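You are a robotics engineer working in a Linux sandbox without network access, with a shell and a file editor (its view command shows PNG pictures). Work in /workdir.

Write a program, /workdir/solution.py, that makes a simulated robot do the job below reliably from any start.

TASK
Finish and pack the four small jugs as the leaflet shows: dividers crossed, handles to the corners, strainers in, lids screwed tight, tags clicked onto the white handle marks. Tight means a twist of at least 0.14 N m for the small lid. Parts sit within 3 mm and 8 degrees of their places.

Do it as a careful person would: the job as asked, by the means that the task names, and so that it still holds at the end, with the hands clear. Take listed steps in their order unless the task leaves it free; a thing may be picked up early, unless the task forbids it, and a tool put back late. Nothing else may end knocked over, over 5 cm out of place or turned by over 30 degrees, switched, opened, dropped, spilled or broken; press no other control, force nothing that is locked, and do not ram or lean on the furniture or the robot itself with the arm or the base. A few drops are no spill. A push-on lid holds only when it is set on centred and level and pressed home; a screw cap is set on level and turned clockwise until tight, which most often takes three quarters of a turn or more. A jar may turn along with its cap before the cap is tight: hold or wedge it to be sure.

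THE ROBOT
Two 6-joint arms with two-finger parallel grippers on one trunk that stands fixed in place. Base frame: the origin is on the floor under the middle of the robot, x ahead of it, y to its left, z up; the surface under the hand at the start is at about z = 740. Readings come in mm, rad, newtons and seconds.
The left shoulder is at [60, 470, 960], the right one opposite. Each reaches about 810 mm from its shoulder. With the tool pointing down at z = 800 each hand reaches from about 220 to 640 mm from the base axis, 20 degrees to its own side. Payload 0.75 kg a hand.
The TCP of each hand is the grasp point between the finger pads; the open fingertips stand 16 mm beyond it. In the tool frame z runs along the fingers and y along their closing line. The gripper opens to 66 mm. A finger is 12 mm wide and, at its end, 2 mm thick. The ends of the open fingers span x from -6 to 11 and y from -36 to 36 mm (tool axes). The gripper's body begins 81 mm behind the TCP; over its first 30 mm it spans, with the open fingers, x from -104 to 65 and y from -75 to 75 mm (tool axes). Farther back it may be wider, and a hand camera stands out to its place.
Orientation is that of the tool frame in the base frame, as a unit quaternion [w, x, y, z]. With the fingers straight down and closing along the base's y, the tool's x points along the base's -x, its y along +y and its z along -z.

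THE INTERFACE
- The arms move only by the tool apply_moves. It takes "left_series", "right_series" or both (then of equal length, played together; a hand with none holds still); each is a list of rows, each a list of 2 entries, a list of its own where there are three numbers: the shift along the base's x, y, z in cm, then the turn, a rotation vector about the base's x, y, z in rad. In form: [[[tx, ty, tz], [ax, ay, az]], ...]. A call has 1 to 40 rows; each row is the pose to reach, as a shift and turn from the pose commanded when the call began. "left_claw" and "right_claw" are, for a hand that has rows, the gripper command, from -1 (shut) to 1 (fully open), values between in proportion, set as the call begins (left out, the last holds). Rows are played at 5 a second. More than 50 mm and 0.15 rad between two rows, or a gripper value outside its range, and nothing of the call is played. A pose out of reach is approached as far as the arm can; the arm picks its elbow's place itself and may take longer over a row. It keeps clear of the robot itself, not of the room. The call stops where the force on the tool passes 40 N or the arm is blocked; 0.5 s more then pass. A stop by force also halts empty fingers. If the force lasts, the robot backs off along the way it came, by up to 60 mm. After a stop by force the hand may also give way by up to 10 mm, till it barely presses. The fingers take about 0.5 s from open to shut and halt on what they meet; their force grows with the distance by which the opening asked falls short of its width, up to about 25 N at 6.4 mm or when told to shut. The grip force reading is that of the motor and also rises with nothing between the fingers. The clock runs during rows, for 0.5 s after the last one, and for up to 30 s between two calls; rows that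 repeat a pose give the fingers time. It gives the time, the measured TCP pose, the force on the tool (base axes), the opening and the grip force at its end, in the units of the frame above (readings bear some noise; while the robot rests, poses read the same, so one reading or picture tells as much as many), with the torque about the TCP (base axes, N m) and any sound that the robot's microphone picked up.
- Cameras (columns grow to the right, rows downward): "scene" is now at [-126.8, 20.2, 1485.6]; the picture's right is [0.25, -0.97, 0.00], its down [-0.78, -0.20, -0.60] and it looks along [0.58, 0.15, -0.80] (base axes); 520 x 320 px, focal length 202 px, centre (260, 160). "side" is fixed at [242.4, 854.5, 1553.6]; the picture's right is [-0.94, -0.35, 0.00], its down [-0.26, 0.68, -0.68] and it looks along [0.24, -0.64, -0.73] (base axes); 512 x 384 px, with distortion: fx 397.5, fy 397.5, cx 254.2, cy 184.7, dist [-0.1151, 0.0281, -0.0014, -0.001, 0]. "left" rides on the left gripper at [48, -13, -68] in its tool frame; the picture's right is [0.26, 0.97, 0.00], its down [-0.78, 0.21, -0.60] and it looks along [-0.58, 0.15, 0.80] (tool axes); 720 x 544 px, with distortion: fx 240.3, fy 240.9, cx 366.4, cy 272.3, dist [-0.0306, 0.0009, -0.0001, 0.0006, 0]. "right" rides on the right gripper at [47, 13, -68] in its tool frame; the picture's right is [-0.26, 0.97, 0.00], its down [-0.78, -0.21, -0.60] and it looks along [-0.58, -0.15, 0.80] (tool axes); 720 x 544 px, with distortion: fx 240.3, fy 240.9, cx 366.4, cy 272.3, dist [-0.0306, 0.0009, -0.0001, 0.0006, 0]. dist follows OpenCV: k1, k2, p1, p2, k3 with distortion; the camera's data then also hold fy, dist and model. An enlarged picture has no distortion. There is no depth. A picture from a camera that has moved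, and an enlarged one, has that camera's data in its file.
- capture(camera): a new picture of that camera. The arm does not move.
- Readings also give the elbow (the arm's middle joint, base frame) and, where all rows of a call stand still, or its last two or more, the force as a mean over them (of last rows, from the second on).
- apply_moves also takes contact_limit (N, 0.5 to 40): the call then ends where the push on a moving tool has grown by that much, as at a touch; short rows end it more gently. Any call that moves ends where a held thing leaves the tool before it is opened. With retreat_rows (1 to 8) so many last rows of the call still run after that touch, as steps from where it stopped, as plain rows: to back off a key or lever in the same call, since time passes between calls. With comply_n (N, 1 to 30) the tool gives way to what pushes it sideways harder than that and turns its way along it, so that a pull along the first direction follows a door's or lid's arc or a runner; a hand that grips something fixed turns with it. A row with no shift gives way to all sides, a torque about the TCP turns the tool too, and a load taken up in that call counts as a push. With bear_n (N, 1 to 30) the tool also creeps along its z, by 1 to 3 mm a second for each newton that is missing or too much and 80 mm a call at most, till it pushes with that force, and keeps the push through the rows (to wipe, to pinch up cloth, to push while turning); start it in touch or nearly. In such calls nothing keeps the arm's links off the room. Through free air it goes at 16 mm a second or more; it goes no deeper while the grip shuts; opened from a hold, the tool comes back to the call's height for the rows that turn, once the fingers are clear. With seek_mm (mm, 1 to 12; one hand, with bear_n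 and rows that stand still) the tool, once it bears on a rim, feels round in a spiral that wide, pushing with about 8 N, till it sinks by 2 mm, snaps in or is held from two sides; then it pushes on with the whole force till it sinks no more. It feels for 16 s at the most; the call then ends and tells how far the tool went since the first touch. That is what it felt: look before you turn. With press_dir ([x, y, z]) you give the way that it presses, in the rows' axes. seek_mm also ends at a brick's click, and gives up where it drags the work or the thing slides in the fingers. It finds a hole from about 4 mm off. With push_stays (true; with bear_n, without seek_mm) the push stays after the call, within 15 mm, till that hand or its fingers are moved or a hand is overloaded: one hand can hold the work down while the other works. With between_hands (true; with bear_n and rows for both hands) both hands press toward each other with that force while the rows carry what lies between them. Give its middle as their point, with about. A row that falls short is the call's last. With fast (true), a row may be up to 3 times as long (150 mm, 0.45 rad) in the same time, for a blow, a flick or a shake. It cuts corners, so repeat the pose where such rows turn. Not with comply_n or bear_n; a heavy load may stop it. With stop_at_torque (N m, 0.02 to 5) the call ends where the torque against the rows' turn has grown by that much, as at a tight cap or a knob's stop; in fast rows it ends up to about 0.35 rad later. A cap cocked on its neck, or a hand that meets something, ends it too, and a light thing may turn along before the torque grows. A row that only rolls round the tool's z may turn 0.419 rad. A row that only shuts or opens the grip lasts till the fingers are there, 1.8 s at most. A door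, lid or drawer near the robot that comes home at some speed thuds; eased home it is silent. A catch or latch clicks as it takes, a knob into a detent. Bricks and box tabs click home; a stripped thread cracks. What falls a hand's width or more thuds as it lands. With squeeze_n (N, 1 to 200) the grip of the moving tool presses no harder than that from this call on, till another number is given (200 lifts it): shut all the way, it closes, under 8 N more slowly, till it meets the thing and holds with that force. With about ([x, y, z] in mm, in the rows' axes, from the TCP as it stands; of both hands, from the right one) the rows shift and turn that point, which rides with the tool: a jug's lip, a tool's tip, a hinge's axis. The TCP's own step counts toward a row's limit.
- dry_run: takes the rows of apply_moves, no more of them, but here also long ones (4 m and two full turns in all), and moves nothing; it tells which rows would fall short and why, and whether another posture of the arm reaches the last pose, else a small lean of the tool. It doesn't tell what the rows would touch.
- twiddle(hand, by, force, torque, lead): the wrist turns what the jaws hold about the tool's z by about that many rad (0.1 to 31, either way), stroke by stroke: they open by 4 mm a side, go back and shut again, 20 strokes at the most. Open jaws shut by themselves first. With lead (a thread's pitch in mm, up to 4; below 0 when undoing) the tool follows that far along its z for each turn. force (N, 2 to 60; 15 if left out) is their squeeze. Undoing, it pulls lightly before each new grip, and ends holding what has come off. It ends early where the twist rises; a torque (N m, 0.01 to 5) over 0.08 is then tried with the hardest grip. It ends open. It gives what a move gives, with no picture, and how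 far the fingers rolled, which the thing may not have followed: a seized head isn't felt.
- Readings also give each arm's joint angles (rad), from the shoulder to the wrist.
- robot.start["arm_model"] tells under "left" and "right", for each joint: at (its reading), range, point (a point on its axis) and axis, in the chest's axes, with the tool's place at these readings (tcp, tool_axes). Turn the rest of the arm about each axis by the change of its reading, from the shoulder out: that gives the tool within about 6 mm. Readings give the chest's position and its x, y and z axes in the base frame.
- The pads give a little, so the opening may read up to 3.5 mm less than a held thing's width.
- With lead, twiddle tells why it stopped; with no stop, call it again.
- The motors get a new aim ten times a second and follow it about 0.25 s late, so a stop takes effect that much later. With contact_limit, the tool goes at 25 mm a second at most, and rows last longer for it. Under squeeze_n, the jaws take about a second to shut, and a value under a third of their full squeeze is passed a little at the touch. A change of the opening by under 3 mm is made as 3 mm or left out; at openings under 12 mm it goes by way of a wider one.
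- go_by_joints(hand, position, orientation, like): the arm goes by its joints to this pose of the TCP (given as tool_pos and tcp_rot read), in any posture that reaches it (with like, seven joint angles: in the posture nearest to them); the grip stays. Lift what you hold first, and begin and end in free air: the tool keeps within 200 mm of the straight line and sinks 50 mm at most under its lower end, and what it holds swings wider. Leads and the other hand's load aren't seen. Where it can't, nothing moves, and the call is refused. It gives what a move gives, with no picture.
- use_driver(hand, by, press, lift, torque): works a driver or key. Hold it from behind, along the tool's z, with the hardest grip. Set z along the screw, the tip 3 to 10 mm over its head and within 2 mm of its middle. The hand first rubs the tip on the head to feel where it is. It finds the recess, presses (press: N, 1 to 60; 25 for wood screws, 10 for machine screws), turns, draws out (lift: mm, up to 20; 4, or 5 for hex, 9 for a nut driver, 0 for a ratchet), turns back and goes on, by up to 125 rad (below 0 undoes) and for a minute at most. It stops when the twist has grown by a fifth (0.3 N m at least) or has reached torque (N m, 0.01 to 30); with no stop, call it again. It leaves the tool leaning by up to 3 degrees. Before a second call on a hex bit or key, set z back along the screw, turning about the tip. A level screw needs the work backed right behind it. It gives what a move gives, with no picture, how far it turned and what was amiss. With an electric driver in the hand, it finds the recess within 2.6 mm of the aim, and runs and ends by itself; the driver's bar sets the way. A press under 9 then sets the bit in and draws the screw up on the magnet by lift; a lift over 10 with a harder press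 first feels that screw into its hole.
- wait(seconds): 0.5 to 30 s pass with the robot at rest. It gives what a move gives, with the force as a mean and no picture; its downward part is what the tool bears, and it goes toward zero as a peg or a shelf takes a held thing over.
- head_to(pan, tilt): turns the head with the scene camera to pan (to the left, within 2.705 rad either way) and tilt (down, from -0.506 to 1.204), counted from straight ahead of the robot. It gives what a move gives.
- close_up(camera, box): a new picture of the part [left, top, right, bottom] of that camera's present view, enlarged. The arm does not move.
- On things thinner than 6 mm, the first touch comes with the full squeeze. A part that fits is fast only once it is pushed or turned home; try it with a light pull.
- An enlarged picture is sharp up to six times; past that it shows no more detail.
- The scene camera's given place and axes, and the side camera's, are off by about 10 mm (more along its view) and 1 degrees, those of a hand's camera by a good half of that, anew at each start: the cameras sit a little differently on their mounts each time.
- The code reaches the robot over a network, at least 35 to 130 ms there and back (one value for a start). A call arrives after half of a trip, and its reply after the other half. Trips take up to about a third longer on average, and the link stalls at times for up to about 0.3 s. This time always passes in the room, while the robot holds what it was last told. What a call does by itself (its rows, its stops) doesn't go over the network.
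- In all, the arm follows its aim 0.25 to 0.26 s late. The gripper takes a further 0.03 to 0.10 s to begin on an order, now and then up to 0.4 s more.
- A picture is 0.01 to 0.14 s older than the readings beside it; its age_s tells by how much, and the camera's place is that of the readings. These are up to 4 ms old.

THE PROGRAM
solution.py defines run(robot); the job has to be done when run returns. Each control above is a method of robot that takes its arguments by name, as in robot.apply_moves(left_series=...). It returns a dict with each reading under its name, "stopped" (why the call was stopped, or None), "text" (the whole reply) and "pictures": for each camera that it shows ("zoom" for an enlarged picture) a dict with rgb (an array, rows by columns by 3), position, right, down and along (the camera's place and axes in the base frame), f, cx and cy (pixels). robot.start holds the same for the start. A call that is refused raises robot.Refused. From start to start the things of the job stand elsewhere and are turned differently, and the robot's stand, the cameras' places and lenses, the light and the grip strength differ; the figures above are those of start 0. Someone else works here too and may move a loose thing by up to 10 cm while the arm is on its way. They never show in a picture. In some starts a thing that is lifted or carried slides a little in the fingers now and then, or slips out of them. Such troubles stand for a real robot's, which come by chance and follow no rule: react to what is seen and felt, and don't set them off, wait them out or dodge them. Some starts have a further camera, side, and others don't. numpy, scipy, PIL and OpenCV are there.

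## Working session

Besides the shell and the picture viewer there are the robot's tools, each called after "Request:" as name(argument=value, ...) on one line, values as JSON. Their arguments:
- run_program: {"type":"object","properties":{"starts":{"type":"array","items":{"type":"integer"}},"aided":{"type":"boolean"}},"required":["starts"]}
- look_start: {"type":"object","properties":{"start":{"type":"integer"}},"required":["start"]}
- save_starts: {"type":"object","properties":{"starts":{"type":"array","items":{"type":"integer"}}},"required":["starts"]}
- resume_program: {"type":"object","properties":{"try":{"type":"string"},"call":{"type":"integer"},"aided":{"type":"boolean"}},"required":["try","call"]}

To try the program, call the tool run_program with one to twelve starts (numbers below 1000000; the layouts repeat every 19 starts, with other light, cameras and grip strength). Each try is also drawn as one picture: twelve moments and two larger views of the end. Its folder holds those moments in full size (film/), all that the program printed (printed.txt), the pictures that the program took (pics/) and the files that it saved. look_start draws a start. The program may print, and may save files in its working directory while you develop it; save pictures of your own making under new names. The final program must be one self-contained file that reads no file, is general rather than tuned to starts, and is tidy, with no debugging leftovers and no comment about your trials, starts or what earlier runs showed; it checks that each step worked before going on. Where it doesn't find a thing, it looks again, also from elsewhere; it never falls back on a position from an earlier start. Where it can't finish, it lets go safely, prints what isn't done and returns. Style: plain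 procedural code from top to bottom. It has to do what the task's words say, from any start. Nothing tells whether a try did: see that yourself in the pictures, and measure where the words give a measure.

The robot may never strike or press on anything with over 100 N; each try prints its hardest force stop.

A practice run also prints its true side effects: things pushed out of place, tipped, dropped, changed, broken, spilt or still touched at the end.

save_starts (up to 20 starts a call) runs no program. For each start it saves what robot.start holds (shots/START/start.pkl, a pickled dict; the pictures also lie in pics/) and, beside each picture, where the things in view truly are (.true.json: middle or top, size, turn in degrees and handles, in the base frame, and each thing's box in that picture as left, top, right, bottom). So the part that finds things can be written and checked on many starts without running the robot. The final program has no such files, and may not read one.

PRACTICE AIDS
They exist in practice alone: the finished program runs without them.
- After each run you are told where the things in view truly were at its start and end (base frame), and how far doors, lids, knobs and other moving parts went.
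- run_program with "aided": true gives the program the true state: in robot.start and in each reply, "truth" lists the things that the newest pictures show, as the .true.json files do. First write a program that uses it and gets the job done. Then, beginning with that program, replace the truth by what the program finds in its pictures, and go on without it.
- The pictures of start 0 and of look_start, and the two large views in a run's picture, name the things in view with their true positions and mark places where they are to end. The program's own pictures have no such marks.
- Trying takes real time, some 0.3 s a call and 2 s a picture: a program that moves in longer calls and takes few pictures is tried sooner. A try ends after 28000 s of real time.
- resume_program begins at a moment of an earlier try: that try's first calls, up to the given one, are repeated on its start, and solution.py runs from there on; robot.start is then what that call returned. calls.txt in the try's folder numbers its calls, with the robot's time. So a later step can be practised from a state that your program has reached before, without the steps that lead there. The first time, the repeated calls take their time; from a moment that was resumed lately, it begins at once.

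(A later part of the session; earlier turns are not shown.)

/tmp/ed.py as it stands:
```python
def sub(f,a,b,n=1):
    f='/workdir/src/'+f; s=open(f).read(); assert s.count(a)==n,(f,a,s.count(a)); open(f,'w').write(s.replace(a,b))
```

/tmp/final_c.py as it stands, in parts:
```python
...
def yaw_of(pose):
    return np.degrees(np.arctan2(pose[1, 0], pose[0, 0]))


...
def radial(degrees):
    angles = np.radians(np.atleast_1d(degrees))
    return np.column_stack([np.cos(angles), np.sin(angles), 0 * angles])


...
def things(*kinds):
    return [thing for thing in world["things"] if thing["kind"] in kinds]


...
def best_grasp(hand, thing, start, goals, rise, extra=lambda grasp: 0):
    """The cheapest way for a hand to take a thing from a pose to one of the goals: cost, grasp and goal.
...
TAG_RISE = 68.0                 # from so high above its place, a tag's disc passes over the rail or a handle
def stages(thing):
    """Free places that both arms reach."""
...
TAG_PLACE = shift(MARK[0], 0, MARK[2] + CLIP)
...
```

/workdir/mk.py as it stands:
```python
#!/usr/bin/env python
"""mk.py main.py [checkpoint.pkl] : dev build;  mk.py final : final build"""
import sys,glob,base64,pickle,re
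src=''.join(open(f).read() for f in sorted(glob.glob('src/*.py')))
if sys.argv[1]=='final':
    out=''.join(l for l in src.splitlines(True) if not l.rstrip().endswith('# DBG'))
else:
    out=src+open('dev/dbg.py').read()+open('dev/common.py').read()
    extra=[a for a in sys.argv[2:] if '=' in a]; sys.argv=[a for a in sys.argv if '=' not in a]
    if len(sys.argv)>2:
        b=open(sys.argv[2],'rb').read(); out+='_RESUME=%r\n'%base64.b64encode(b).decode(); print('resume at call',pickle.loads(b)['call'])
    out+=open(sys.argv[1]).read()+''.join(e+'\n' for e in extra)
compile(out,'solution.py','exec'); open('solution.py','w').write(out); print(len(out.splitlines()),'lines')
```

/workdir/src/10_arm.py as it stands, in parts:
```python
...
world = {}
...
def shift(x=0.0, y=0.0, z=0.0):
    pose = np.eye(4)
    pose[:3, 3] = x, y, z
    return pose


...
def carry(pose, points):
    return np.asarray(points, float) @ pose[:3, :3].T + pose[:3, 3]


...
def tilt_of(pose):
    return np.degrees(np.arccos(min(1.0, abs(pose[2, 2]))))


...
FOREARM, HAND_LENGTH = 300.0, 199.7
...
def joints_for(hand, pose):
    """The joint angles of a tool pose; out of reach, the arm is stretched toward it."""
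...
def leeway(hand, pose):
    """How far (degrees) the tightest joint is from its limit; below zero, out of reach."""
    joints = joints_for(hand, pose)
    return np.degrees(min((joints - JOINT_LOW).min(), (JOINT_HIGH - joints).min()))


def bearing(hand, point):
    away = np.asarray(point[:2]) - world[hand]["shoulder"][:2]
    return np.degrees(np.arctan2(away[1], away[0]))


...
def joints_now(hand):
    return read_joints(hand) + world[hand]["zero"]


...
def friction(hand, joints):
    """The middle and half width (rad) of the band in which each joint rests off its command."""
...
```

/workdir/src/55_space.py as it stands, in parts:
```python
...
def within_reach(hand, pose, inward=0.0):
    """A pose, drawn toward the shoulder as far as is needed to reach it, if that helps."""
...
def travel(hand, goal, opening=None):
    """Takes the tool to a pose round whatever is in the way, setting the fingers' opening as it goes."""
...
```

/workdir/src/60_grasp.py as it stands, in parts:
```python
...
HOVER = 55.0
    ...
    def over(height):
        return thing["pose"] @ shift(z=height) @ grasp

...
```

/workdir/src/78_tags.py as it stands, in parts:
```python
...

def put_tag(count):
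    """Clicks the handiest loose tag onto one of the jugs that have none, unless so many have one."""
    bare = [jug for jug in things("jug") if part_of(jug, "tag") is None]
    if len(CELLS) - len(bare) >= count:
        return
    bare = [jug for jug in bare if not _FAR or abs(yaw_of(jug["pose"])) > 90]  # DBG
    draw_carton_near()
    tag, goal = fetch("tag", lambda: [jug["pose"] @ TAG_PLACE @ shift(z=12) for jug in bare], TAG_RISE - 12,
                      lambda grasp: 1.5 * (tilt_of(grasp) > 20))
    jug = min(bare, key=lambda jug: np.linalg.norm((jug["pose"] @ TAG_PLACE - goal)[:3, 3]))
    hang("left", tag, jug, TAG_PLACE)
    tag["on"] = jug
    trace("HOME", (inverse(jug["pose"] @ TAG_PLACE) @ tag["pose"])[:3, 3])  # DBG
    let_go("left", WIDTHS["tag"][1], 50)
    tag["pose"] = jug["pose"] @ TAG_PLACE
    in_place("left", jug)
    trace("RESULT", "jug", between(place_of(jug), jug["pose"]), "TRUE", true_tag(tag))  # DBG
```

```bash
cd /workdir; cat src/55_space.py; cat src/60_grasp.py
```

```text
# ---------------------------------------------------------------- room to move

DOTS = {kind: dotted(solids, 4) for kind, solids in SOLIDS.items()}
LOAD_DOTS = {kind: dotted(solids, 8) for kind, solids in SOLIDS.items()}
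FINGER_DOTS, BODY_DOTS = dotted(FINGER[1], 5), dotted(BODY, 12)
ROOMY = 30.0


def things(*kinds):
    return [thing for thing in world["things"] if thing["kind"] in kinds]


def rests_on(thing, support):
    return thing is not None and (thing is support or rests_on(thing["on"], support))


def other_hand(hand):
    return HANDS[1 - HANDS.index(hand)]


def hand_dots(hand, pose, opening):
    """Balls (x, y, z, radius) that make up a hand and its forearm."""
    finger = FINGER_DOTS + (0, opening / 2, 0)
    elbow, wrist = chain(hand, joints_for(hand, pose))[0][2:4]
    parts = ((carry(pose, np.r_[finger, finger * (1, -1, 1)]), 0), (carry(pose, BODY_DOTS), 3),
             (np.linspace(elbow, wrist, 12), 40))
    return np.concatenate([np.c_[dots, np.full(len(dots), radius)] for dots, radius in parts])


def obstacles(hand, *skipped):
    """What a hand has to keep clear of: the things that it doesn't hold, and the other hand."""
    dots = [carry(thing["pose"], DOTS[thing["kind"]]) for thing in world["things"]
            if not rests_on(thing, world[hand]["held"]) and not any(thing is one for one in skipped)]
    other = other_hand(hand)
    dots.append(hand_dots(other, tool(other), gap(other))[:, :3])
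    return cKDTree(np.concatenate(dots), balanced_tree=False, compact_nodes=False)


def clearance(tree, balls):
    near = tree.query(balls[:, :3], distance_upper_bound=ROOMY + 40)[0]
    return min(ROOMY, (np.minimum(near, balls[:, 2] - TABLE) - balls[:, 3]).min())


def room(hand, pose, opening, tree):
    """The clearance of a hand at a pose, along with what it holds."""
    balls, held = hand_dots(hand, pose, opening), world[hand]["held"]
    if held:
        dots = carry(pose @ held["grasp"], LOAD_DOTS[held["kind"]])
        balls = np.r_[balls, np.c_[dots, np.zeros(len(dots))]]
    return clearance(tree, balls)


def within_reach(hand, pose, inward=0.0):
    """A pose, drawn toward the shoulder as far as is needed to reach it, if that helps."""
    back = -radial(bearing(hand, carry(pose, (0, 0, -HAND_LENGTH))))[0]
    for distance in np.arange(inward, inward + 200, 4):
        if leeway(hand, shift(*distance * back) @ pose) > 0:
            return shift(*distance * back) @ pose
    return shift(*inward * back) @ pose


def above(hand, pose, height):
    return within_reach(hand, shift(z=height) @ pose)


def clear_above(hand, pose):
    """A pose, raised till the hand and its load have room there."""
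    tree = obstacles(hand)
    for rise in range(0, 240, 15):
        raised = above(hand, pose, rise)
        if room(hand, raised, gap(hand), tree) >= 20:
            break
    return raised


def route(hand, goal, opening):
    """Tool poses that lead to a goal up, across and down, by a short way with 20 mm of room or nearly so."""
    start, tree = tool(hand), obstacles(hand)
    ends = [(pose[:3, 3], room(hand, pose, opening, tree)) for pose in (start, goal)]
    lowest, tightest = min(start[2, 3], goal[2, 3]), min(0, leeway(hand, start), leeway(hand, goal)) - 1
    best, cheapest = None, 25.0
    for inward, rise in sorted(itertools.product((0, 60, 120), (0, 30, 60, 100, 140, 180, 220, 260, 300)), key=sum):
        legs = []
        for pose, step in ((start, 10 if world[hand]["held"] else 25), (goal, 20)):
            height = max(0, lowest + rise - pose[2, 3])
            clear = above(hand, pose, min(height, 50))
            high = within_reach(hand, shift(z=height) @ pose, inward)
            legs.append([pose] + line(pose, clear, step) + line(clear, high, step))
        poses = legs[0][1:] + arc(hand, legs[0][-1], legs[1][-1]) + legs[1][::-1]
        poses = [pose for pose, then in zip(poses, poses[1:]) if np.abs(pose - then).max() > 1e-3] + [goal]
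        joints = np.degrees([joints_for(hand, pose) for pose in [start] + poses])
        if np.abs(np.diff(joints, axis=0)).max() > 40 or min(leeway(hand, pose) for pose in poses) < tightest:
            continue
        cost = detour = (inward + rise) / 60
        for pose in poses[::-1]:
            if cost >= cheapest:
                break
            free = room(hand, pose, opening, tree)
            if free < min([20] + [at_end - 2 + 0.25 * np.linalg.norm(pose[:3, 3] - place) for place, at_end in ends]):
                cost = max(cost, detour + (20 - free) ** 2 / 15 if free > 2.5 else np.inf)
        if cost < cheapest:
            best, cheapest = poses, cost
            chosen = inward, rise, cost - detour  # DBG
    if best is None:
        raise Trouble("the %s hand finds no free way" % hand)
    trace("route", hand, len(best), *chosen, [round(float(free)) for _, free in ends])  # DBG
    return best


def travel(hand, goal, opening=None):
    """Takes the tool to a pose round whatever is in the way, setting the fingers' opening as it goes."""
    world[hand]["bias"] = np.zeros(6)
    if opening is None:
        follow(hand, route(hand, goal, gap(hand)))
    else:
        follow(hand, route(hand, goal, max(opening, gap(hand))), claw=opening / 33 - 1)


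def rest(hand):
    if np.linalg.norm(between(tool(hand), REST[hand])[:3]) > 30:
        travel(hand, REST[hand])


# ---------------------------------------------------------------- choosing grasps

# For each kind, its width between the fingers and the opening with which they come.
WIDTHS = {"carton": (4, 24), "divider": (3, 22), "cross divider": (3, 22), "jug": (59, 66), "lid": (59, 66),
          "strainer": (42.4, 56), "tag": (21, 34), "fallen divider": (3, 22)}
HOVER = 55.0
GENTLE = 14.0                   # N; a harder grip squashes a tag's clip
GIVE = np.radians([0.3, 0.25, 0.3, 1.3, 0.3, 0])        # of each joint, for a load of 1 N m


def pinch(point, yaw, lean, depth, x):
    """The tool's pose that has a point between the pads, so far behind the tips and at the tool's x."""
    return pointing(point, yaw, lean, yaw) @ shift(-x, 0, depth - TIP)


def grasps(kind):
    """The tool's poses for holding a kind, in its frame, each with a cost."""
    leans = (0, 8, -8, 16, -16, 24, 32)
    if kind == "fallen divider":
        leans, depth = (0, 15, -15, 30, -30, 42, -42), 12
        holds = [((CARD_LENGTH - CARD_HALF, y, FLAP - 9), 90, abs(y) / 30) for y in (0, 25, -25)]
    elif "divider" in kind:
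        flap = 1 if kind == "divider" else -1
        holds = [((x * end, 0, CARD_HEIGHT - 8), 0, x / 30) for x in (28, 50, 75, 98) for end in (1, -1)]
        holds += [((end * (CARD_LENGTH - CARD_HALF), end * flap * 17, CARD_HEIGHT - 8), 90, 4) for end in (1, -1)]
        depth = 12
    elif kind == "carton":
        middle, leans, depth = (INNER + OUTER) / 2, (0, 12, -12), 12
        holds = [((-middle, y, WALL_TOP - 8), 90, 0) for y in range(-90, 91, 30)]
        holds += [((x, middle, WALL_TOP - 8), 0, 0) for x in range(-90, 91, 30)]
    elif kind == "jug":
        holds, depth = [((0, 0, RIM - 18), yaw, abs(yaw) / 20) for yaw in (0, 15, -15, 30, -30)], 12
    elif kind == "lid":
        holds, depth = [((0, 0, CAP_LOW + 7.5), yaw, abs(yaw) / 40) for yaw in (0, 25, -25, 50, -50)], 3.5
    elif kind == "strainer":
        holds, depth = [((0, 0, STRAINER_TOP - 1), yaw, 0) for yaw in range(0, 180, 30)], 5
    else:
        holds, depth = [((0, 0, -6), 0, 0)], 4
    return [(pinch(point, yaw + flip, lean, depth, 0 if kind == "lid" and not lean else PAD), cost + abs(lean) / 10)
            for point, yaw, cost in holds for flip in (0, 180) for lean in leans]


def reach_cost(hand, pose, rise):
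    """How awkward a pose is for the arm, also when raised; infinite where it is out of reach."""
    spare = min(leeway(hand, pose), leeway(hand, shift(z=rise) @ pose))
    return np.inf if spare < 0 else max(0, 16 - spare) / 6


def room_cost(hand, pose, opening, tree):
    free = min(clearance(tree, hand_dots(hand, shift(z=z) @ pose, opening)) for z in (0, 25))
    return np.inf if free < 3.5 else max(0, 14 - free) / 3


def best_grasp(hand, thing, start, goals, rise, extra=lambda grasp: 0):
    """The cheapest way for a hand to take a thing from a pose to one of the goals: cost, grasp and goal.

    rise: from how high above it the goal is approached; extra: a grasp's further cost.
    The cost is infinite where there is no way.
    """
    width, opening = WIDTHS[thing["kind"]]
    tree = obstacles(hand, thing, *[lid for lid in things("lid") if lid["on"] is thing])
    options, best = [], (np.inf, None, None)
    for grasp, cost in grasps(thing["kind"]):
        cost += reach_cost(hand, start @ grasp, 35) + extra(grasp)
        if cost < np.inf:
            ends = sorted((reach_cost(hand, goal @ grasp, rise), k) for k, goal in enumerate(goals))
            options.append((cost, grasp, ends))
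    for cost, grasp, ends in sorted(options, key=lambda option: option[0] + option[2][0][0]):
        if cost + ends[0][0] >= best[0]:
            break
        cost += room_cost(hand, start @ grasp, opening, tree)
        for end, k in ends:
            if cost + end < best[0]:
                total = cost + end + room_cost(hand, goals[k] @ grasp, min(opening, width + 8), tree)
                best = min(best, (total, grasp, goals[k]), key=lambda option: option[0])
    return best


# ---------------------------------------------------------------- picking up and setting down

def bear(hand, pose, push, point=(0, 0, 0)):
    """Aims the tool at a pose, and strains its soft joints so that a point of it pushes with about that force (N)."""
    joints = joints_for(hand, pose)
    strain = GIVE * (jacobian(hand, joints, carry(pose, point))[:3].T @ push) / 1000
    world[hand]["way"] = np.zeros(6)
    aim = command(hand, joints + strain, np.zeros(6))
    return drive(hand, line(world[hand]["aim"], aim, 8) + [aim])


def held_up(hand):
    """Whether the tool stays where it is under a light push downward."""
    start, joints = tool(hand)[2, 3], joints_now(hand)
    for _ in range(3):
        if force(hand)[2] > 8:
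            break
        play(hand, [shift(z=-3) @ world[hand]["aim"]] * 2)
        if start - tool(hand)[2, 3] > 1.5:
            learn(hand, joints_now(hand) - joints)
            return False
    return True


def lower(hand, pose, point=(0, 0, 0), step=10.0, beyond=0.0, up=UP):
    """Goes down along up to a pose, or so many mm beyond, in corrected steps; gives the height that is left.

    Where it is held up, the arm eases off and stays.
    """
    arm = world[hand]
    for _ in range(30):
        height, bands = tool(hand)[2, 3] - pose[2, 3], (arm["bias"].copy(), arm["way"].copy())
        if height + beyond < 1.5:
            break
        down = min(step, height + beyond, max(4.0, height - 1) if beyond else step)
        down = height + beyond if height + beyond - down < 3 else down
        servo(hand, shift(*(height - down) * up / up[2]) @ pose, point, max(2.0, 0.4 * down))
        lagging = height - (tool(hand)[2, 3] - pose[2, 3]) < 0.3 * down and down > 3
        if force(hand)[2] > 15 or (lagging and held_up(hand)):
            height = tool(hand)[2, 3] - pose[2, 3]
            arm["bias"], arm["way"] = bands
            drive(hand, [command(hand, joints_now(hand), arm["way"])])
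            return height
        if down < 3:
            break
    return tool(hand)[2, 3] - pose[2, 3]


def fits_grip(hand, thing):
    """Whether the fingers' opening is that of a hold on the thing."""
    return gap(hand) > 0.7 and abs(gap(hand) - WIDTHS[thing["kind"]][0] + 1.5) < 3.5


def shut_on(hand, thing, grasp):
    """Shuts the fingers; tells whether they hold the thing."""
    grip(hand, 0, squeeze_n=GENTLE if thing["kind"] == "tag" else 200)
    if not fits_grip(hand, thing):
        return False
    if holder(thing):
        world[holder(thing)]["held"] = None
    world[hand]["held"] = thing
    held = inverse(tool(hand)) @ thing["pose"]
    thing["grasp"] = shift(y=-carry(held @ grasp, (PAD, 0, TIP))[1]) @ held
    return True


def close_on(hand, thing, grasp):
    """Brings the fingers round a thing and shuts them; False if it was elsewhere or is not held."""
    def over(height):
        return thing["pose"] @ shift(z=height) @ grasp

    opening = WIDTHS[thing["kind"]][1]
    sunk = (FLAP if thing["kind"] == "fallen divider" else TOPS[thing["kind"]][0]) - carry(grasp, (PAD, 0, TIP))[2]
    travel(hand, within_reach(hand, over(sunk + HOVER)), opening)
    if not in_place(hand, thing, 9):
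        return False
    go(hand, within_reach(hand, over(sunk + 20)), 15)
    if not in_place(hand, thing, 4):
        return False
    for _ in range(3):
        servo(hand, over(sunk + 10))
        settle(hand, over(sunk + 7), 1.3)
        left = lower(hand, over(0), up=thing["pose"][:3, 2])
        trace("AT", thing["kind"], between(thing["pose"] @ grasp, tool(hand)))  # DBG
        if left > -(3 if thing["kind"] in ("lid", "tag") else 6):
            break
        go(hand, within_reach(hand, over(sunk + 25)), 8)
    if left < 4 and shut_on(hand, thing, grasp):
        return True
    grip(hand, opening)
    go(hand, above(hand, tool(hand), sunk + HOVER), 15)
    return False


def let_go(hand, opening, rise):
    """Opens the fingers and draws them straight up."""
    thing, world[hand]["held"] = world[hand]["held"], None
    if thing:
        relocate(thing, standing(*thing["pose"][:3, 3], yaw_of(thing["pose"])))
    if grip(hand, opening) < opening - 3:
        go(hand, shift(z=6) @ tool(hand))
        grip(hand, opening)
    go(hand, above(hand, tool(hand), rise), 8)


def holding(hand, pose):
    """The tool's pose that has the held thing at a pose."""
    return pose @ inverse(world[hand]["held"]["grasp"])


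def pick(hand, thing, plan):
    """Takes a thing up with the grasp that the plan gives, and gives the plan's goal."""
    kind, fallen = thing["kind"], thing.get("fallen")
    for _ in range(6):
        if (thing["kind"], thing.get("fallen")) != (kind, fallen):
            raise Trouble("a %s has fallen over" % kind)
        cost, grasp, goal = plan()
        if cost == np.inf:
            break
        trace("PICK", hand, thing["kind"], float(cost), grasp[:3, 3], "lean", float(tilt_of(grasp)), "yaw", float(yaw_of(grasp)))  # DBG
        if close_on(hand, thing, grasp):
            if not fallen and thing["pose"][2, 3] < TABLE + TOPS[kind][1] + 12:
                thing["from"] = thing["pose"]
            return goal
    raise Trouble("the %s hand could not take a %s" % (hand, kind))
```

```bash
cd /workdir; sed -n 200,420p src/10_arm.py; cat src/65_relay.py
```

```text
                             "way": np.zeros(6), "held": None, "aim": read_pose(hand)}
        camera = given_pose(robot.start["pictures"][hand])
        arm["mount"] = inverse(tool(hand)) @ camera
        arm["mount"][:3, 3] = CAMERA_SEAT[hand]
        arm["given mount"], arm["lens"] = arm["mount"], lens_of(robot.start["pictures"][hand])
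        arm["given offset"] = shift(*(carry(tool(hand), CAMERA_SEAT[hand]) - camera[:3, 3]))


# ---------------------------------------------------------------- motion

LIFT = shift(z=7.5)             # the motors aim this far above the commanded pose


def friction(hand, joints):
    """The middle and half width (rad) of the band in which each joint rests off its command."""
    points, axes, pose = chain(hand, joints)
    out = np.cross(axes[1], UP)
    masses = 0.83 * points[2] + 0.57 * points[3] + 0.6 * carry(pose, (-15, 0, -90))
    load = 9.81e-3 * (masses - 2.0 * points[1]) @ out
    middle = np.radians([0, 0.18 * load - 0.23, 0.7, 0, -0.4, 0]) + world[hand]["bias"]
    return middle, np.radians([0.09, 0.05 + 0.11 * abs(load), 0.35, 0.1, 0.1, 0.05])


def command(hand, joints, way):
    """The commanded pose that brings the joints to these angles; way: where in its band each one is."""
    middle, half = friction(hand, joints)
    return inverse(LIFT) @ chain(hand, joints - world[hand]["zero"] - middle + half * way)[2]


def learn(hand, went):
    """Sets the friction bands to what the readings show; went: each joint's last move."""
    arm = world[hand]
    middle, half = friction(hand, joints_now(hand))
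    lag = read_joints(hand) - joints_for(hand, LIFT @ arm["aim"])
    arm["way"] = np.where(np.abs(went) > np.radians(0.12), np.sign(went), np.clip((middle - lag) / half, -1, 1))
    arm["bias"] += lag - middle + half * arm["way"]


def play(hand, aims, **options):
    """Sends commanded poses to the robot as rows; gives the reason if the arm did not get there."""
    arm = world[hand]
    rows = []
    for aim in aims:
        step = between(arm["aim"], aim)
        rows.append([list(step[:3] / 10), list(np.radians(step[3:]))])
    if "claw" in options:
        options[hand + "_claw"] = options.pop("claw")
    world["reply"] = world["robot"].apply_moves(**{hand + "_series": rows}, **options)
    arm["aim"] = aims[-1]
    world["snapped"] = world["snapped"] or "snap" in world["reply"]["text"]
    if arm["held"]:
        relocate(arm["held"], tool(hand) @ arm["held"]["grasp"])
    trace("play", hand, len(rows), options)  # DBG
    stopped, lag = world["reply"]["stopped"], between(arm["aim"], read_pose(hand))
    if not stopped and (np.linalg.norm(lag[:3]) > 45 or np.linalg.norm(lag[3:]) > 10):
        stopped = "it fell short"
    if stopped:
        arm["aim"] = read_pose(hand)
        arm["way"], arm["bias"] = np.zeros(6), np.zeros(6)
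    return stopped


def drive(hand, aims, **options):
    """Plays commanded poses in calls of allowed rows; gives the reason if it was stopped."""
    last, rows = world[hand]["aim"], []
    for aim in aims:
        step = between(last, aim)
        count = int(max(np.linalg.norm(step[:3]) / 48, np.linalg.norm(step[3:]) / 8.3)) + 1
        rows += [nudged(last, step * k / count) for k in range(1, count + 1)]
        last = aim
    for _ in range(len(rows)):
        far = [np.linalg.norm(between(world[hand]["aim"], row)[3:]) > 160 for row in rows[:40]]
        count = far.index(True) if any(far) else len(far)
        stopped = play(hand, rows[:count], **options)
        rows = rows[count:]
        if stopped or not rows:
            return stopped


def follow(hand, poses, **options):
    """Takes the tool through free air along poses, with commands that make up for weight and friction."""
    last, way, aims = joints_now(hand), world[hand]["way"], []
    stretch = np.zeros(6)
    for pose in poses:
        joints = joints_for(hand, pose)
        if joints[2] < np.radians(18):
            raise Trouble("a place is out of the %s hand's reach" % hand)
        stretch = np.where((joints - last) * stretch >= 0, stretch, 0) + joints - last
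        way = np.clip(way + (joints - last) / np.radians(0.25), -1, 1)
        aims.append(command(hand, joints, way))
        last = joints
    stopped = drive(hand, aims + aims[-1:], **options)
    if stopped:
        raise Trouble("the %s arm was stopped: %s" % (hand, stopped))
    learn(hand, stretch * (np.abs(stretch) > np.radians(0.7)))


def line(start, end, step=25.0):
    """Tool poses along the straight way between two poses."""
    way = between(start, end)
    count = int(max(np.linalg.norm(way[:3]) / step, np.linalg.norm(way[3:]) / min(7, step / 2))) + 1
    return [nudged(start, way * k / count) for k in range(1, count + 1)]


def arc(hand, start, end):
    """Tool poses between two poses: the wrist goes straight, and the tool turns about the vertical."""
    joints = np.degrees(joints_for(hand, end) - joints_for(hand, start))
    whole = end[:3, :3] @ start[:3, :3].T
    yaw = np.degrees(np.arctan2(whole[1, 0] - whole[0, 1], whole[0, 0] + whole[1, 1]))
    yaw = joints[0] - joints[5] + wrapped(yaw - joints[0] + joints[5])
    lean = between(start, turn("z", -yaw) @ end)[3:]
    first, last = (carry(pose, (0, 0, -HAND_LENGTH)) for pose in (start, end))
    count = int(max(np.linalg.norm(last - first) / 30, (abs(yaw) + np.linalg.norm(lean)) / 7)) + 1
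    poses = []
    for share in np.linspace(0, 1, count + 1)[1:]:
        pose = turn("z", share * yaw) @ nudged(start, np.r_[0, 0, 0, share * lean])
        pose[:3, 3] = first + share * (last - first) + HAND_LENGTH * pose[:3, 2]
        poses.append(pose)
    return poses


def go(hand, pose, step=25.0, **options):
    follow(hand, line(tool(hand), pose, step), **options)


def servo(hand, pose, point=(0, 0, 0), level=5.0):
    """One fine step toward a pose.

    The wrist stands in for small reversals of the shoulder and elbow,
    if the height is then off by no more than level (mm).
    """
    arm, joints = world[hand], joints_now(hand)
    change = exact = joints_for(hand, pose) - joints
    if np.abs(change).max() > np.radians(40) or np.linalg.norm((pose - tool(hand))[:3, 3]) > 80:
        raise Trouble("the %s hand is not where it has to be" % hand)
    slope = jacobian(hand, joints, carry(pose, point)) * np.array([1, 1, 0.25, 50, 50, 50])[:, None]
    free, wanted = np.ones(6, bool), slope @ change
    for _ in range(2):
        free &= ~((change * arm["way"] < 0) & (np.abs(change) < np.radians([0, 0.7, 0.9, 0, 0, 0])))
        change = np.zeros(6)
        change[free] = np.linalg.lstsq(slope[:, free], wanted, rcond=None)[0]
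    if abs(slope[2] @ (change - exact)) > 0.25 * level:
        change = exact
    change *= np.abs(change) > np.radians(0.02)
    way = np.where(change * arm["way"] < 0.4 * np.abs(change), 0.4 * np.sign(change), arm["way"])
    aim = command(hand, joints + change, way)
    stopped = drive(hand, line(arm["aim"], aim, 8) + [aim])
    if stopped:
        raise Trouble("the %s arm was stopped: %s" % (hand, stopped))
    if np.linalg.norm(force(hand)) > 32:
        arm["way"], arm["bias"] = np.zeros(6), np.zeros(6)
        drive(hand, [command(hand, joints_now(hand), arm["way"])])
        raise Trouble("the %s hand presses on something" % hand)
    went = joints_now(hand) - joints
    learn(hand, went * (went * change >= 0))
    miss = between(tool(hand) @ shift(*point), pose @ shift(*point))  # DBG
    trace("servo", "miss", miss, "asked", np.degrees(change), "got", np.degrees(joints_now(hand) - joints), "way", arm["way"])  # DBG


def settle(hand, pose, within=0.7, point=(0, 0, 0), tries=8, level=4.0):
    """Corrects the arm till a point of the tool is within so many mm, sideways and in level, of its aim."""
    for _ in range(tries):
        now = tool(hand) @ shift(*point)
        miss = between(now, pose @ shift(*point))
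        if np.hypot(*miss[:2]) < within and abs(miss[2]) < level and np.linalg.norm(miss[3:]) < 1.5:
            return True
        if force(hand)[2] > 12:
            break
        share = 0.7 if np.hypot(*miss[:2]) < 2.5 else 0.9
        servo(hand, nudged(now, share * miss) @ shift(*-np.array(point)), point, 0.9 * level)
    return False


def grip(hand, opening, **options):
    """Sets the fingers to an opening (mm) while the arm holds still."""
    play(hand, [world[hand]["aim"]] * 4, claw=np.clip(opening / 33 - 1, -1, 1), **options)
    return gap(hand)


# ---------------------------------------------------------------- bringing small parts to the left hand

HANDY = 6.0                     # the highest cost of a grasp that the left hand takes without help
TAG_RISE = 68.0                 # from so high above its place, a tag's disc passes over the rail or a handle


def stages(thing):
    """Free places that both arms reach."""
    if thing["kind"] == "tag":
        rail = things("rail")[0]["pose"]
        poses = [rail @ standing(x, 0, CLIP, yaw) for x in range(-88, -31, 14) for yaw in (0, 180)]
    else:
        poses = [standing(x, y, thing["pose"][2, 3], 0) for x in range(305, 420, 20) for y in range(-60, 41, 20)]
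    others = cKDTree(np.concatenate([carry(other["pose"], DOTS[other["kind"]]) for other in world["things"]
                                     if other is not thing and other["kind"] != "rail"]))
    free = [pose for pose in poses if others.query(carry(pose, LOAD_DOTS[thing["kind"]]))[0].min() > 14]
    return sorted(free, key=lambda pose: pose[0, 3] + 2 * abs(pose[1, 3] + 25))[:12]


def hover(hand, pose_of, support=None):
    """Carries the held thing to a pose that hangs on its hold and on its support, and looks at both there."""
    for _ in range(4):
        travel(hand, within_reach(hand, holding(hand, pose_of())))
        if not check_hold(hand):
            raise Trouble("the %s is not in the hand" % world[hand]["held"]["kind"])
        if support is None or in_place(hand, support):
            return


def set_down(hand, pose):
    """Sets the held thing down at a pose: a tag on the rail, anything else on the table."""
    thing = world[hand]["held"]
    if thing["kind"] == "tag":
        rail = things("rail")[0]
        local = inverse(rail["pose"]) @ pose
        local[2, 3], rail["pose"][2, 3] = CLIP, thing["from"][2, 3] - CLIP
        hang(hand, thing, rail, local)
        pose = rail["pose"] @ local
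    else:
        hover(hand, lambda: shift(z=35) @ pose)
        foot = thing["grasp"][:3, 3]
        settle(hand, holding(hand, shift(z=28) @ pose), 3.0, foot)
        lower(hand, holding(hand, pose), foot)
    relocate(thing, shift(z=pose[2, 3] - thing["pose"][2, 3]) @ thing["pose"])
    let_go(hand, WIDTHS[thing["kind"]][1], 50)


def relay_plan(thing, stage):
    yaws, rise = ((0,), TAG_RISE + 20) if thing["kind"] == "tag" else (range(0, 360, 45), 35)
    return best_grasp("right", thing, thing["pose"], [stage @ turn("z", yaw) for yaw in yaws], rise)


def lift(hand):
    """Lifts the held thing off the table, or a tag off the rail."""
    go(hand, above(hand, tool(hand), TAG_RISE if world[hand]["held"]["kind"] == "tag" else 30), 10)


def bring_near(thing, stage):
    """The right hand sets a thing down where the left one can take it."""
    stage = pick("right", thing, lambda: relay_plan(thing, stage))
    lift("right")
    set_down("right", stage)
    in_place("right", thing)
    rest("right")


def fetch(kind, goals, rise, extra=lambda grasp: 0):
    """The left hand takes the handiest loose thing of a kind for one of the goals; gives the thing and that goal."""
    def plan(thing, start):
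        return best_grasp("left", thing, start, goals(), rise, extra)

    thing = world["left"]["held"]
    if thing:
        return thing, min(goals(), key=lambda goal: reach_cost("left", holding("left", goal), rise))
    loose = sorted((one for one in things(kind) if one["on"] is None), key=lambda one: -one["pose"][1, 3])
    cost, thing = min(((plan(one, one["pose"])[0], one) for one in loose), key=lambda option: option[0])
    trace("PLAN", kind, thing["pose"][:3, 3], float(cost))  # DBG
    if cost > HANDY:
        relays = [(plan(one, stage)[0] + 0.3 * k, one, stage) for k, one in enumerate(loose) for stage in stages(one)]
        for relayed, one, stage in sorted(relays, key=lambda option: option[0]):
            if relayed + 2 >= cost:
                break
            rest("left")
            if relay_plan(one, stage)[0] < np.inf:
                thing = one
                bring_near(thing, stage)
                break
    goal = pick("left", thing, lambda: plan(thing, thing["pose"]))
    lift("left")
    return thing, goal
```

```bash
cd /workdir; cp -r src /tmp/src_bak_082; cat > /tmp/e1.py <<'EOF'
exec(open('/tmp/ed.py').read())
sub('55_space.py','''def within_reach(hand, pose, inward=0.0):
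    """A pose, drawn toward the shoulder as far as is needed to reach it, if that helps."""
    back = -radial(bearing(hand, carry(pose, (0, 0, -HAND_LENGTH))))[0]
    for distance in np.arange(inward, inward + 200, 4):
        if leeway(hand, shift(*distance * back) @ pose) > 0:
            return shift(*distance * back) @ pose
''','''def within_reach(hand, pose, inward=0.0, elbow=0.0):
    """A pose, drawn toward the shoulder as far as is needed to reach it with the elbow so bent, if that helps."""
    back = -radial(bearing(hand, carry(pose, (0, 0, -HAND_LENGTH))))[0]
    for distance in np.arange(inward, inward + 200, 4):
        drawn = shift(*distance * back) @ pose
        if leeway(hand, drawn) > 0 and np.degrees(joints_for(hand, drawn)[2]) > elbow:
            return drawn
''')
sub('60_grasp.py','''    travel(hand, within_reach(hand, over(sunk + HOVER)), opening)
''','''    travel(hand, within_reach(hand, over(sunk + HOVER), elbow=33), opening)
''')
sub('10_arm.py','''    arm = world[hand]
    middle, half = friction(hand, joints_now(hand))
    lag = read_joints''','''    arm = world[hand]
    if joints_now(hand)[2] < STRETCHED:
        arm["way"], arm["bias"] = np.zeros(6), np.zeros(6)
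        return
    middle, half = friction(hand, joints_now(hand))
    lag = read_joints''')
sub('10_arm.py','''        if joints[2] < np.radians(18):''','''        if joints[2] < STRETCHED:''')
sub('10_arm.py','''LIFT = shift(z=7.5)             # the motors aim this far above the commanded pose
''','''LIFT = shift(z=7.5)             # the motors aim this far above the commanded pose
STRETCHED = np.radians(18)      # with the elbow straighter than this, the arm does not follow its commands
''')
sub('78_tags.py','''                      lambda grasp: 1.5 * (tilt_of(grasp) > 20))''','''                      lean_cost)''')
sub('78_tags.py','''def put_tag(count):''','''def lean_cost(grasp):
    """The further cost of a leaning hold on a tag; leaning far, the hand would touch the jug's lid."""
    return np.inf if tilt_of(grasp) > 28 else 1.5 * (tilt_of(grasp) > 20)


def put_tag(count):''')
sub('78_tags.py','''TAG_RISE - 12,
                      lean_cost)''','''TAG_RISE - 12, lean_cost)''')
EOF
python /tmp/e1.py; grep -n "lean_cost" src/78_tags.py | awk '{print length($0)": "$0}'; ls runs/081_start104 runs/081_start101 | head -70; python mk.py dev/full.py runs/081_start104/cp_s17.pkl '_LAST=20'
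```

```text
24: 78:def lean_cost(grasp):
122: 90:    tag, goal = fetch("tag", lambda: [jug["pose"] @ TAG_PLACE @ shift(z=12) for jug in bare], TAG_RISE - 12, lean_cost)
runs/081_start101:
calls.txt
cp_s01.pkl
cp_s02.pkl
cp_s03.pkl
cp_s04.pkl
cp_s05.pkl
cp_s06.pkl
cp_s07.pkl
cp_s08.pkl
cp_s09.pkl
cp_s10.pkl
cp_s11.pkl
cp_s12.pkl
cp_s13.pkl
cp_s14.pkl
cp_s15.pkl
cp_s16.pkl
cp_s17.pkl
cp_s18.pkl
cp_s19.pkl
cp_s20.pkl
film
film.png
log.txt
pics
printed.txt
solution.py
v001.pkl
v002.pkl
v003.pkl
v004.pkl
v005.pkl
v006.pkl
v007.pkl
v008.pkl
v009.pkl
v010.pkl
v011.pkl
v012.pkl
v013.pkl
v014.pkl
v015.pkl
v016.pkl
v017.pkl
v018.pkl
v019.pkl
v020.pkl
v021.pkl
v022.pkl
v023.pkl
v024.pkl
v025.pkl
v026.pkl
v027.pkl
v028.pkl
v029.pkl
v030.pkl
v031.pkl
v032.pkl
v033.pkl
v034.pkl
v035.pkl
v036.pkl
v037.pkl
v038.pkl
v039.pkl
v040.pkl
v041.pkl
v042.pkl
resume at call 1013
2546 lines
```

```bash
cd /workdir; grep -h "PLAN tag\|PICK left tag\|PICK right tag" runs/07[0-9]*/log.txt runs/081*/log.txt 2>/dev/null | cut -c1-150 | tail -50
```

```text
1539.8 PICK left tag 6.44 [ 0.02 -0.    6.48] lean 16.00 yaw -0.00
1171.7 PLAN tag [460.35  -9.53 807.83] 6.51
1171.7 PICK left tag 6.51 [-0.02  0.    6.48] lean 16.00 yaw 180.00
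1229.2 PLAN tag [460.61 -64.13 809.15] 9.77
1236.5 PICK right tag 5.94 [6.6  0.   4.59] lean 16.00 yaw 180.00
1283.8 PICK left tag 5.98 [-0.02  0.    6.48] lean 16.00 yaw 180.00
1330.9 PLAN tag [ 461.02 -118.2   809.53] inf
1336.0 PICK right tag 6.60 [-6.6   0.    4.59] lean 16.00 yaw -0.00
1384.8 PICK left tag 5.84 [ 0.02 -0.    6.48] lean 16.00 yaw -0.00
1444.8 PLAN tag [ 461.43 -172.29  810.32] inf
1449.9 PICK right tag 5.73 [-6.6   0.    4.59] lean 16.00 yaw -0.00
1496.4 PICK left tag 5.62 [ 0.02 -0.    6.48] lean 16.00 yaw -0.00
1263.8 PLAN tag [467.05 -19.94 812.  ] 7.06
1263.8 PICK left tag 7.06 [-6.6   0.    4.59] lean 16.00 yaw -0.00
1337.1 PLAN tag [466.6  -73.12 811.1 ] 10.48
1344.4 PICK right tag 5.70 [6.6  0.   4.59] lean 16.00 yaw 180.00
1386.0 PICK left tag 6.55 [-6.6   0.    4.59] lean 16.00 yaw -0.00
1433.7 PLAN tag [ 465.58 -126.88  810.84] inf
1440.2 PICK right tag 6.34 [-6.6   0.    4.59] lean 16.00 yaw -0.00
1488.8 PICK left tag 6.32 [6.6  0.   4.59] lean 16.00 yaw 180.00
1544.3 PLAN tag [ 464.75 -181.13  810.42] inf
1550.5 PICK right tag 5.54 [-6.6   0.    4.59] lean 16.00 yaw -0.00
1596.9 PICK left tag 7.04 [ 0.02 -0.    6.48] lean 16.00 yaw -0.00
1302.2 PLAN tag [459.5  -10.74 808.87] 6.20
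1302.2 PICK left tag 6.20 [-6.6   0.    4.59] lean 16.00 yaw -0.00
1359.8 PLAN tag [459.76 -64.93 808.98] 9.77
1367.2 PICK right tag 5.88 [6.6  0.   4.59] lean 16.00 yaw 180.00
1407.3 PICK left tag 5.77 [-0.02  0.    6.48] lean 16.00 yaw 180.00
1463.4 PLAN tag [ 459.86 -119.29  810.02] inf
1470.6 PICK right tag 6.54 [-6.6   0.    4.59] lean 16.00 yaw -0.00
1524.9 PICK left tag 5.68 [ 0.02 -0.    6.48] lean 16.00 yaw -0.00
1651.6 PLAN tag [ 460.1  -173.19  809.36] inf
1658.3 PICK right tag 5.76 [-6.6   0.    4.59] lean 16.00 yaw -0.00
1704.5 PICK left tag 5.69 [ 0.02 -0.    6.48] lean 16.00 yaw -0.00
1254.7 PLAN tag [462.75 -12.91 808.44] 6.93
1254.7 PICK left tag 6.93 [-6.6   0.    4.59] lean 16.00 yaw -0.00
1316.1 PLAN tag [461.2  -68.97 811.78] 10.06
1323.7 PICK right tag 5.78 [6.6  0.   4.59] lean 16.00 yaw 180.00
1366.0 PICK left tag 5.92 [-0.02  0.    6.48] lean 16.00 yaw 180.00
1416.2 PLAN tag [ 461.6  -123.03  811.71] inf
1420.5 PICK right tag 6.83 [-6.6   0.    4.59] lean 16.00 yaw -0.00
1464.6 PICK left tag 6.04 [ 0.02 -0.    6.48] lean 16.00 yaw -0.00
1497.1 PLAN tag [468.86 -19.97 812.57] 7.11
1497.1 PICK left tag 7.11 [-6.6   0.    4.59] lean 16.00 yaw -0.00
1555.2 PLAN tag [468.47 -73.86 811.09] inf
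1562.6 PICK right tag 5.76 [6.6  0.   4.59] lean 16.00 yaw 180.00
1610.7 PICK left tag 6.66 [-0.02  0.    6.48] lean 16.00 yaw 180.00
1668.8 PLAN tag [ 466.96 -128.34  812.49] inf
1674.2 PICK right tag 6.56 [-6.6   0.    4.59] lean 16.00 yaw -0.00
1726.7 PICK left tag 6.51 [ 0.02 -0.    6.48] lean 16.00 yaw -0.00
```

```bash
cd /workdir; python - <<'EOF'
exec(open('/tmp/ed.py').read())
sub('78_tags.py','''TAG_RISE - 12, lean_cost)''','''TAG_RISE - 12,
                      lean_cost)''')
EOF
cat dev/off.py | head -40; grep -n "pickle" dev/full.py | head; python mk.py final; python dev/lint.py; cp solution.py /tmp/final_d.py
```

```text
# offline access to the sources
import glob,pickle,sys,os
os.environ.setdefault('OMP_NUM_THREADS','1'); os.environ.setdefault('OPENBLAS_NUM_THREADS','1')
exec(compile(''.join(open(f).read() for f in sorted(glob.glob('/workdir/src/*.py')))+open('/workdir/dev/dbg.py').read(),'all','exec'))
_log['off']='print'
np.set_printoptions(suppress=True,linewidth=200,precision=2)
class FakeRobot: pass
def fake(start):
    r=FakeRobot(); r.start=pickle.load(open(f'/workdir/shots/{start%19}/start.pkl','rb')); set_up(r)
def old(f):
    p=pickle.load(open(f,'rb')); world['reply']=p['state']
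    cam=min(HANDS,key=lambda h:np.linalg.norm(p['position']-p['state'][h+'_tool_pos']))
    return view_of(cam,p)
def loadv(run,n):
    d=pickle.load(open(f'{run}/v{n:03d}.pkl','rb')); world.update(d['world']); world['reply']=d['reply']
    v=d['view']; v['rgb']=cv2.imdecode(v['rgb'],1); return v
2392 lines
unused top set()
unused local rail_outline {'eye'}
unused local fetch {'grasp'}
```

```bash
cd /workdir; cat > /tmp/p1.py <<'EOF'
exec(open('/workdir/dev/off.py').read())
import sys
trace=lambda *a:None
for f in sys.argv[1:]:
    d=pickle.load(open(f,'rb'))
    w=d['world'] if 'world' in d else d
    world.clear(); world.update(w)
    if 'reply' in d: world['reply']=d['reply']
    print(f)
    jugs=things('jug'); tag=[t for t in things('tag') if t['on'] is None][0]
    for jug in jugs:
        goals=[jug['pose']@TAG_PLACE@shift(z=12)]
        out=[]
        for st in stages(tag):
            a=best_grasp('left',tag,st,goals,TAG_RISE-12,lambda g:1.5*(tilt_of(g)>20))
            b=best_grasp('left',tag,st,goals,TAG_RISE-12,lean_cost)
            out.append('%.1f/%.1f'%(a[0],b[0]))
        print(np.round(jug['pose'][:2,3]),round(yaw_of(jug['pose'])),' '.join(out))
EOF
timeout 200 python /tmp/p1.py runs/081_start104/cp_s17.pkl runs/081_start101/cp_s17.pkl 2>&1 | tail -20
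```

```text
runs/081_start104/cp_s17.pkl
[509. 168.] 133 9.6/inf 10.3/inf
[406. 277.] -52 10.9/inf 11.5/inf
[401. 170.] 42 9.6/inf 10.3/inf
[512. 273.] -137 9.6/inf 10.3/inf
runs/081_start101/cp_s17.pkl
[403. 271.] -49 
[511. 272.] -134 
[511. 164.] 135 
[403. 165.] 45 
```

```bash
cd /workdir; sed -i "s/tag=\[t for t in things('tag') if t\['on'\] is None\]\[0\]/tag=max([t for t in things('tag') if t['on'] is None],key=lambda t:t['pose'][1,3]); print(np.round(tag['pose'][:3,3]),round(yaw_of(tag['pose'])),[(np.round(s[:2,3]).tolist(),round(yaw_of(s))) for s in stages(tag)])/; s/for st in stages(tag):/for st in [tag['pose']]+stages(tag):/" /tmp/p1.py; timeout 250 python /tmp/p1.py runs/081_start104/cp_s17.pkl runs/081_start101/cp_s17.pkl runs/081_start104/cp_s19.pkl 2>&1 | tail -20; cat runs/080_start104/printed.txt | head -30
```

```text
runs/081_start104/cp_s17.pkl
[469. -20. 813.] -91 [([469.0, -25.0], 89), ([469.0, -11.0], -91), ([469.0, -11.0], 89), ([469.0, -39.0], 89)]
[509. 168.] 133 inf/inf 8.5/8.5 inf/inf 7.0/7.0 9.0/9.1
[406. 277.] -52 7.1/7.1 9.6/9.6 6.9/6.9 7.6/7.6 10.2/10.2
[401. 170.] 42 7.1/7.1 8.5/8.5 6.9/6.9 6.8/6.8 9.0/9.1
[512. 273.] -137 8.4/8.4 8.5/8.5 7.7/7.7 6.8/6.8 9.0/9.1
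runs/081_start101/cp_s17.pkl
[463. -13. 808.] -89 [([460.0, -20.0], 90), ([460.0, -34.0], 90), ([460.0, -6.0], -90), ([460.0, -6.0], 90)]
[403. 271.] -49 6.9/6.9 6.3/6.3 10.1/10.1 6.0/6.0 7.1/7.1
[511. 272.] -134 7.4/7.4 6.3/6.3 8.4/8.4 6.2/6.2 5.9/5.9
[511. 164.] 135 inf/inf 7.2/7.2 8.4/8.4 inf/inf 6.3/6.3
[403. 165.] 45 6.9/6.9 6.3/6.3 8.4/8.4 6.0/6.0 5.9/5.9
runs/081_start104/cp_s19.pkl
[ 467. -128.  812.] -91 [([469.0, -23.0], -91), ([469.0, -23.0], 89), ([469.0, -37.0], -91), ([469.0, -37.0], 89), ([469.0, -9.0], -91), ([469.0, -9.0], 89), ([468.0, -51.0], -91), ([468.0, -51.0], 89), ([468.0, -65.0], -91), ([468.0, -65.0], 89)]
[509. 168.] 133 inf/inf inf/inf 8.3/8.3 inf/inf 8.8/8.9 inf/inf 6.7/6.7 inf/inf 9.4/inf inf/inf 10.0/inf
[408. 277.] -51 inf/inf 9.7/9.7 10.9/10.9 10.1/10.3 11.4/11.5 8.0/8.0 9.0/9.0 10.7/inf 12.0/inf 11.3/inf 12.6/inf
[402. 169.] 43 inf/inf 9.7/9.7 9.7/9.7 10.1/10.3 10.1/10.3 8.0/8.0 8.0/8.0 10.7/inf 10.7/inf 11.3/inf 11.3/inf
[512. 273.] -137 inf/inf inf/inf 8.3/8.3 inf/inf 8.8/8.9 7.5/7.5 6.5/6.5 inf/inf 9.4/inf inf/inf 10.0/inf
Trouble: the left arm was stopped: stopped in row 6 (left hand): the held thing left the tool; the commanded pose is now the measured one
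Trouble: the left hand could not take a tag
Trouble: the left arm was stopped: it fell short
Trouble: the left arm was stopped: it fell short
Trouble: a jug is not where it was put
Stopped: four tries have failed. Not done: tag 1, tag 2, tag 3, tag 4, last look at jug 1, last look at jug 2, last look at jug 3, last look at jug 4.
```

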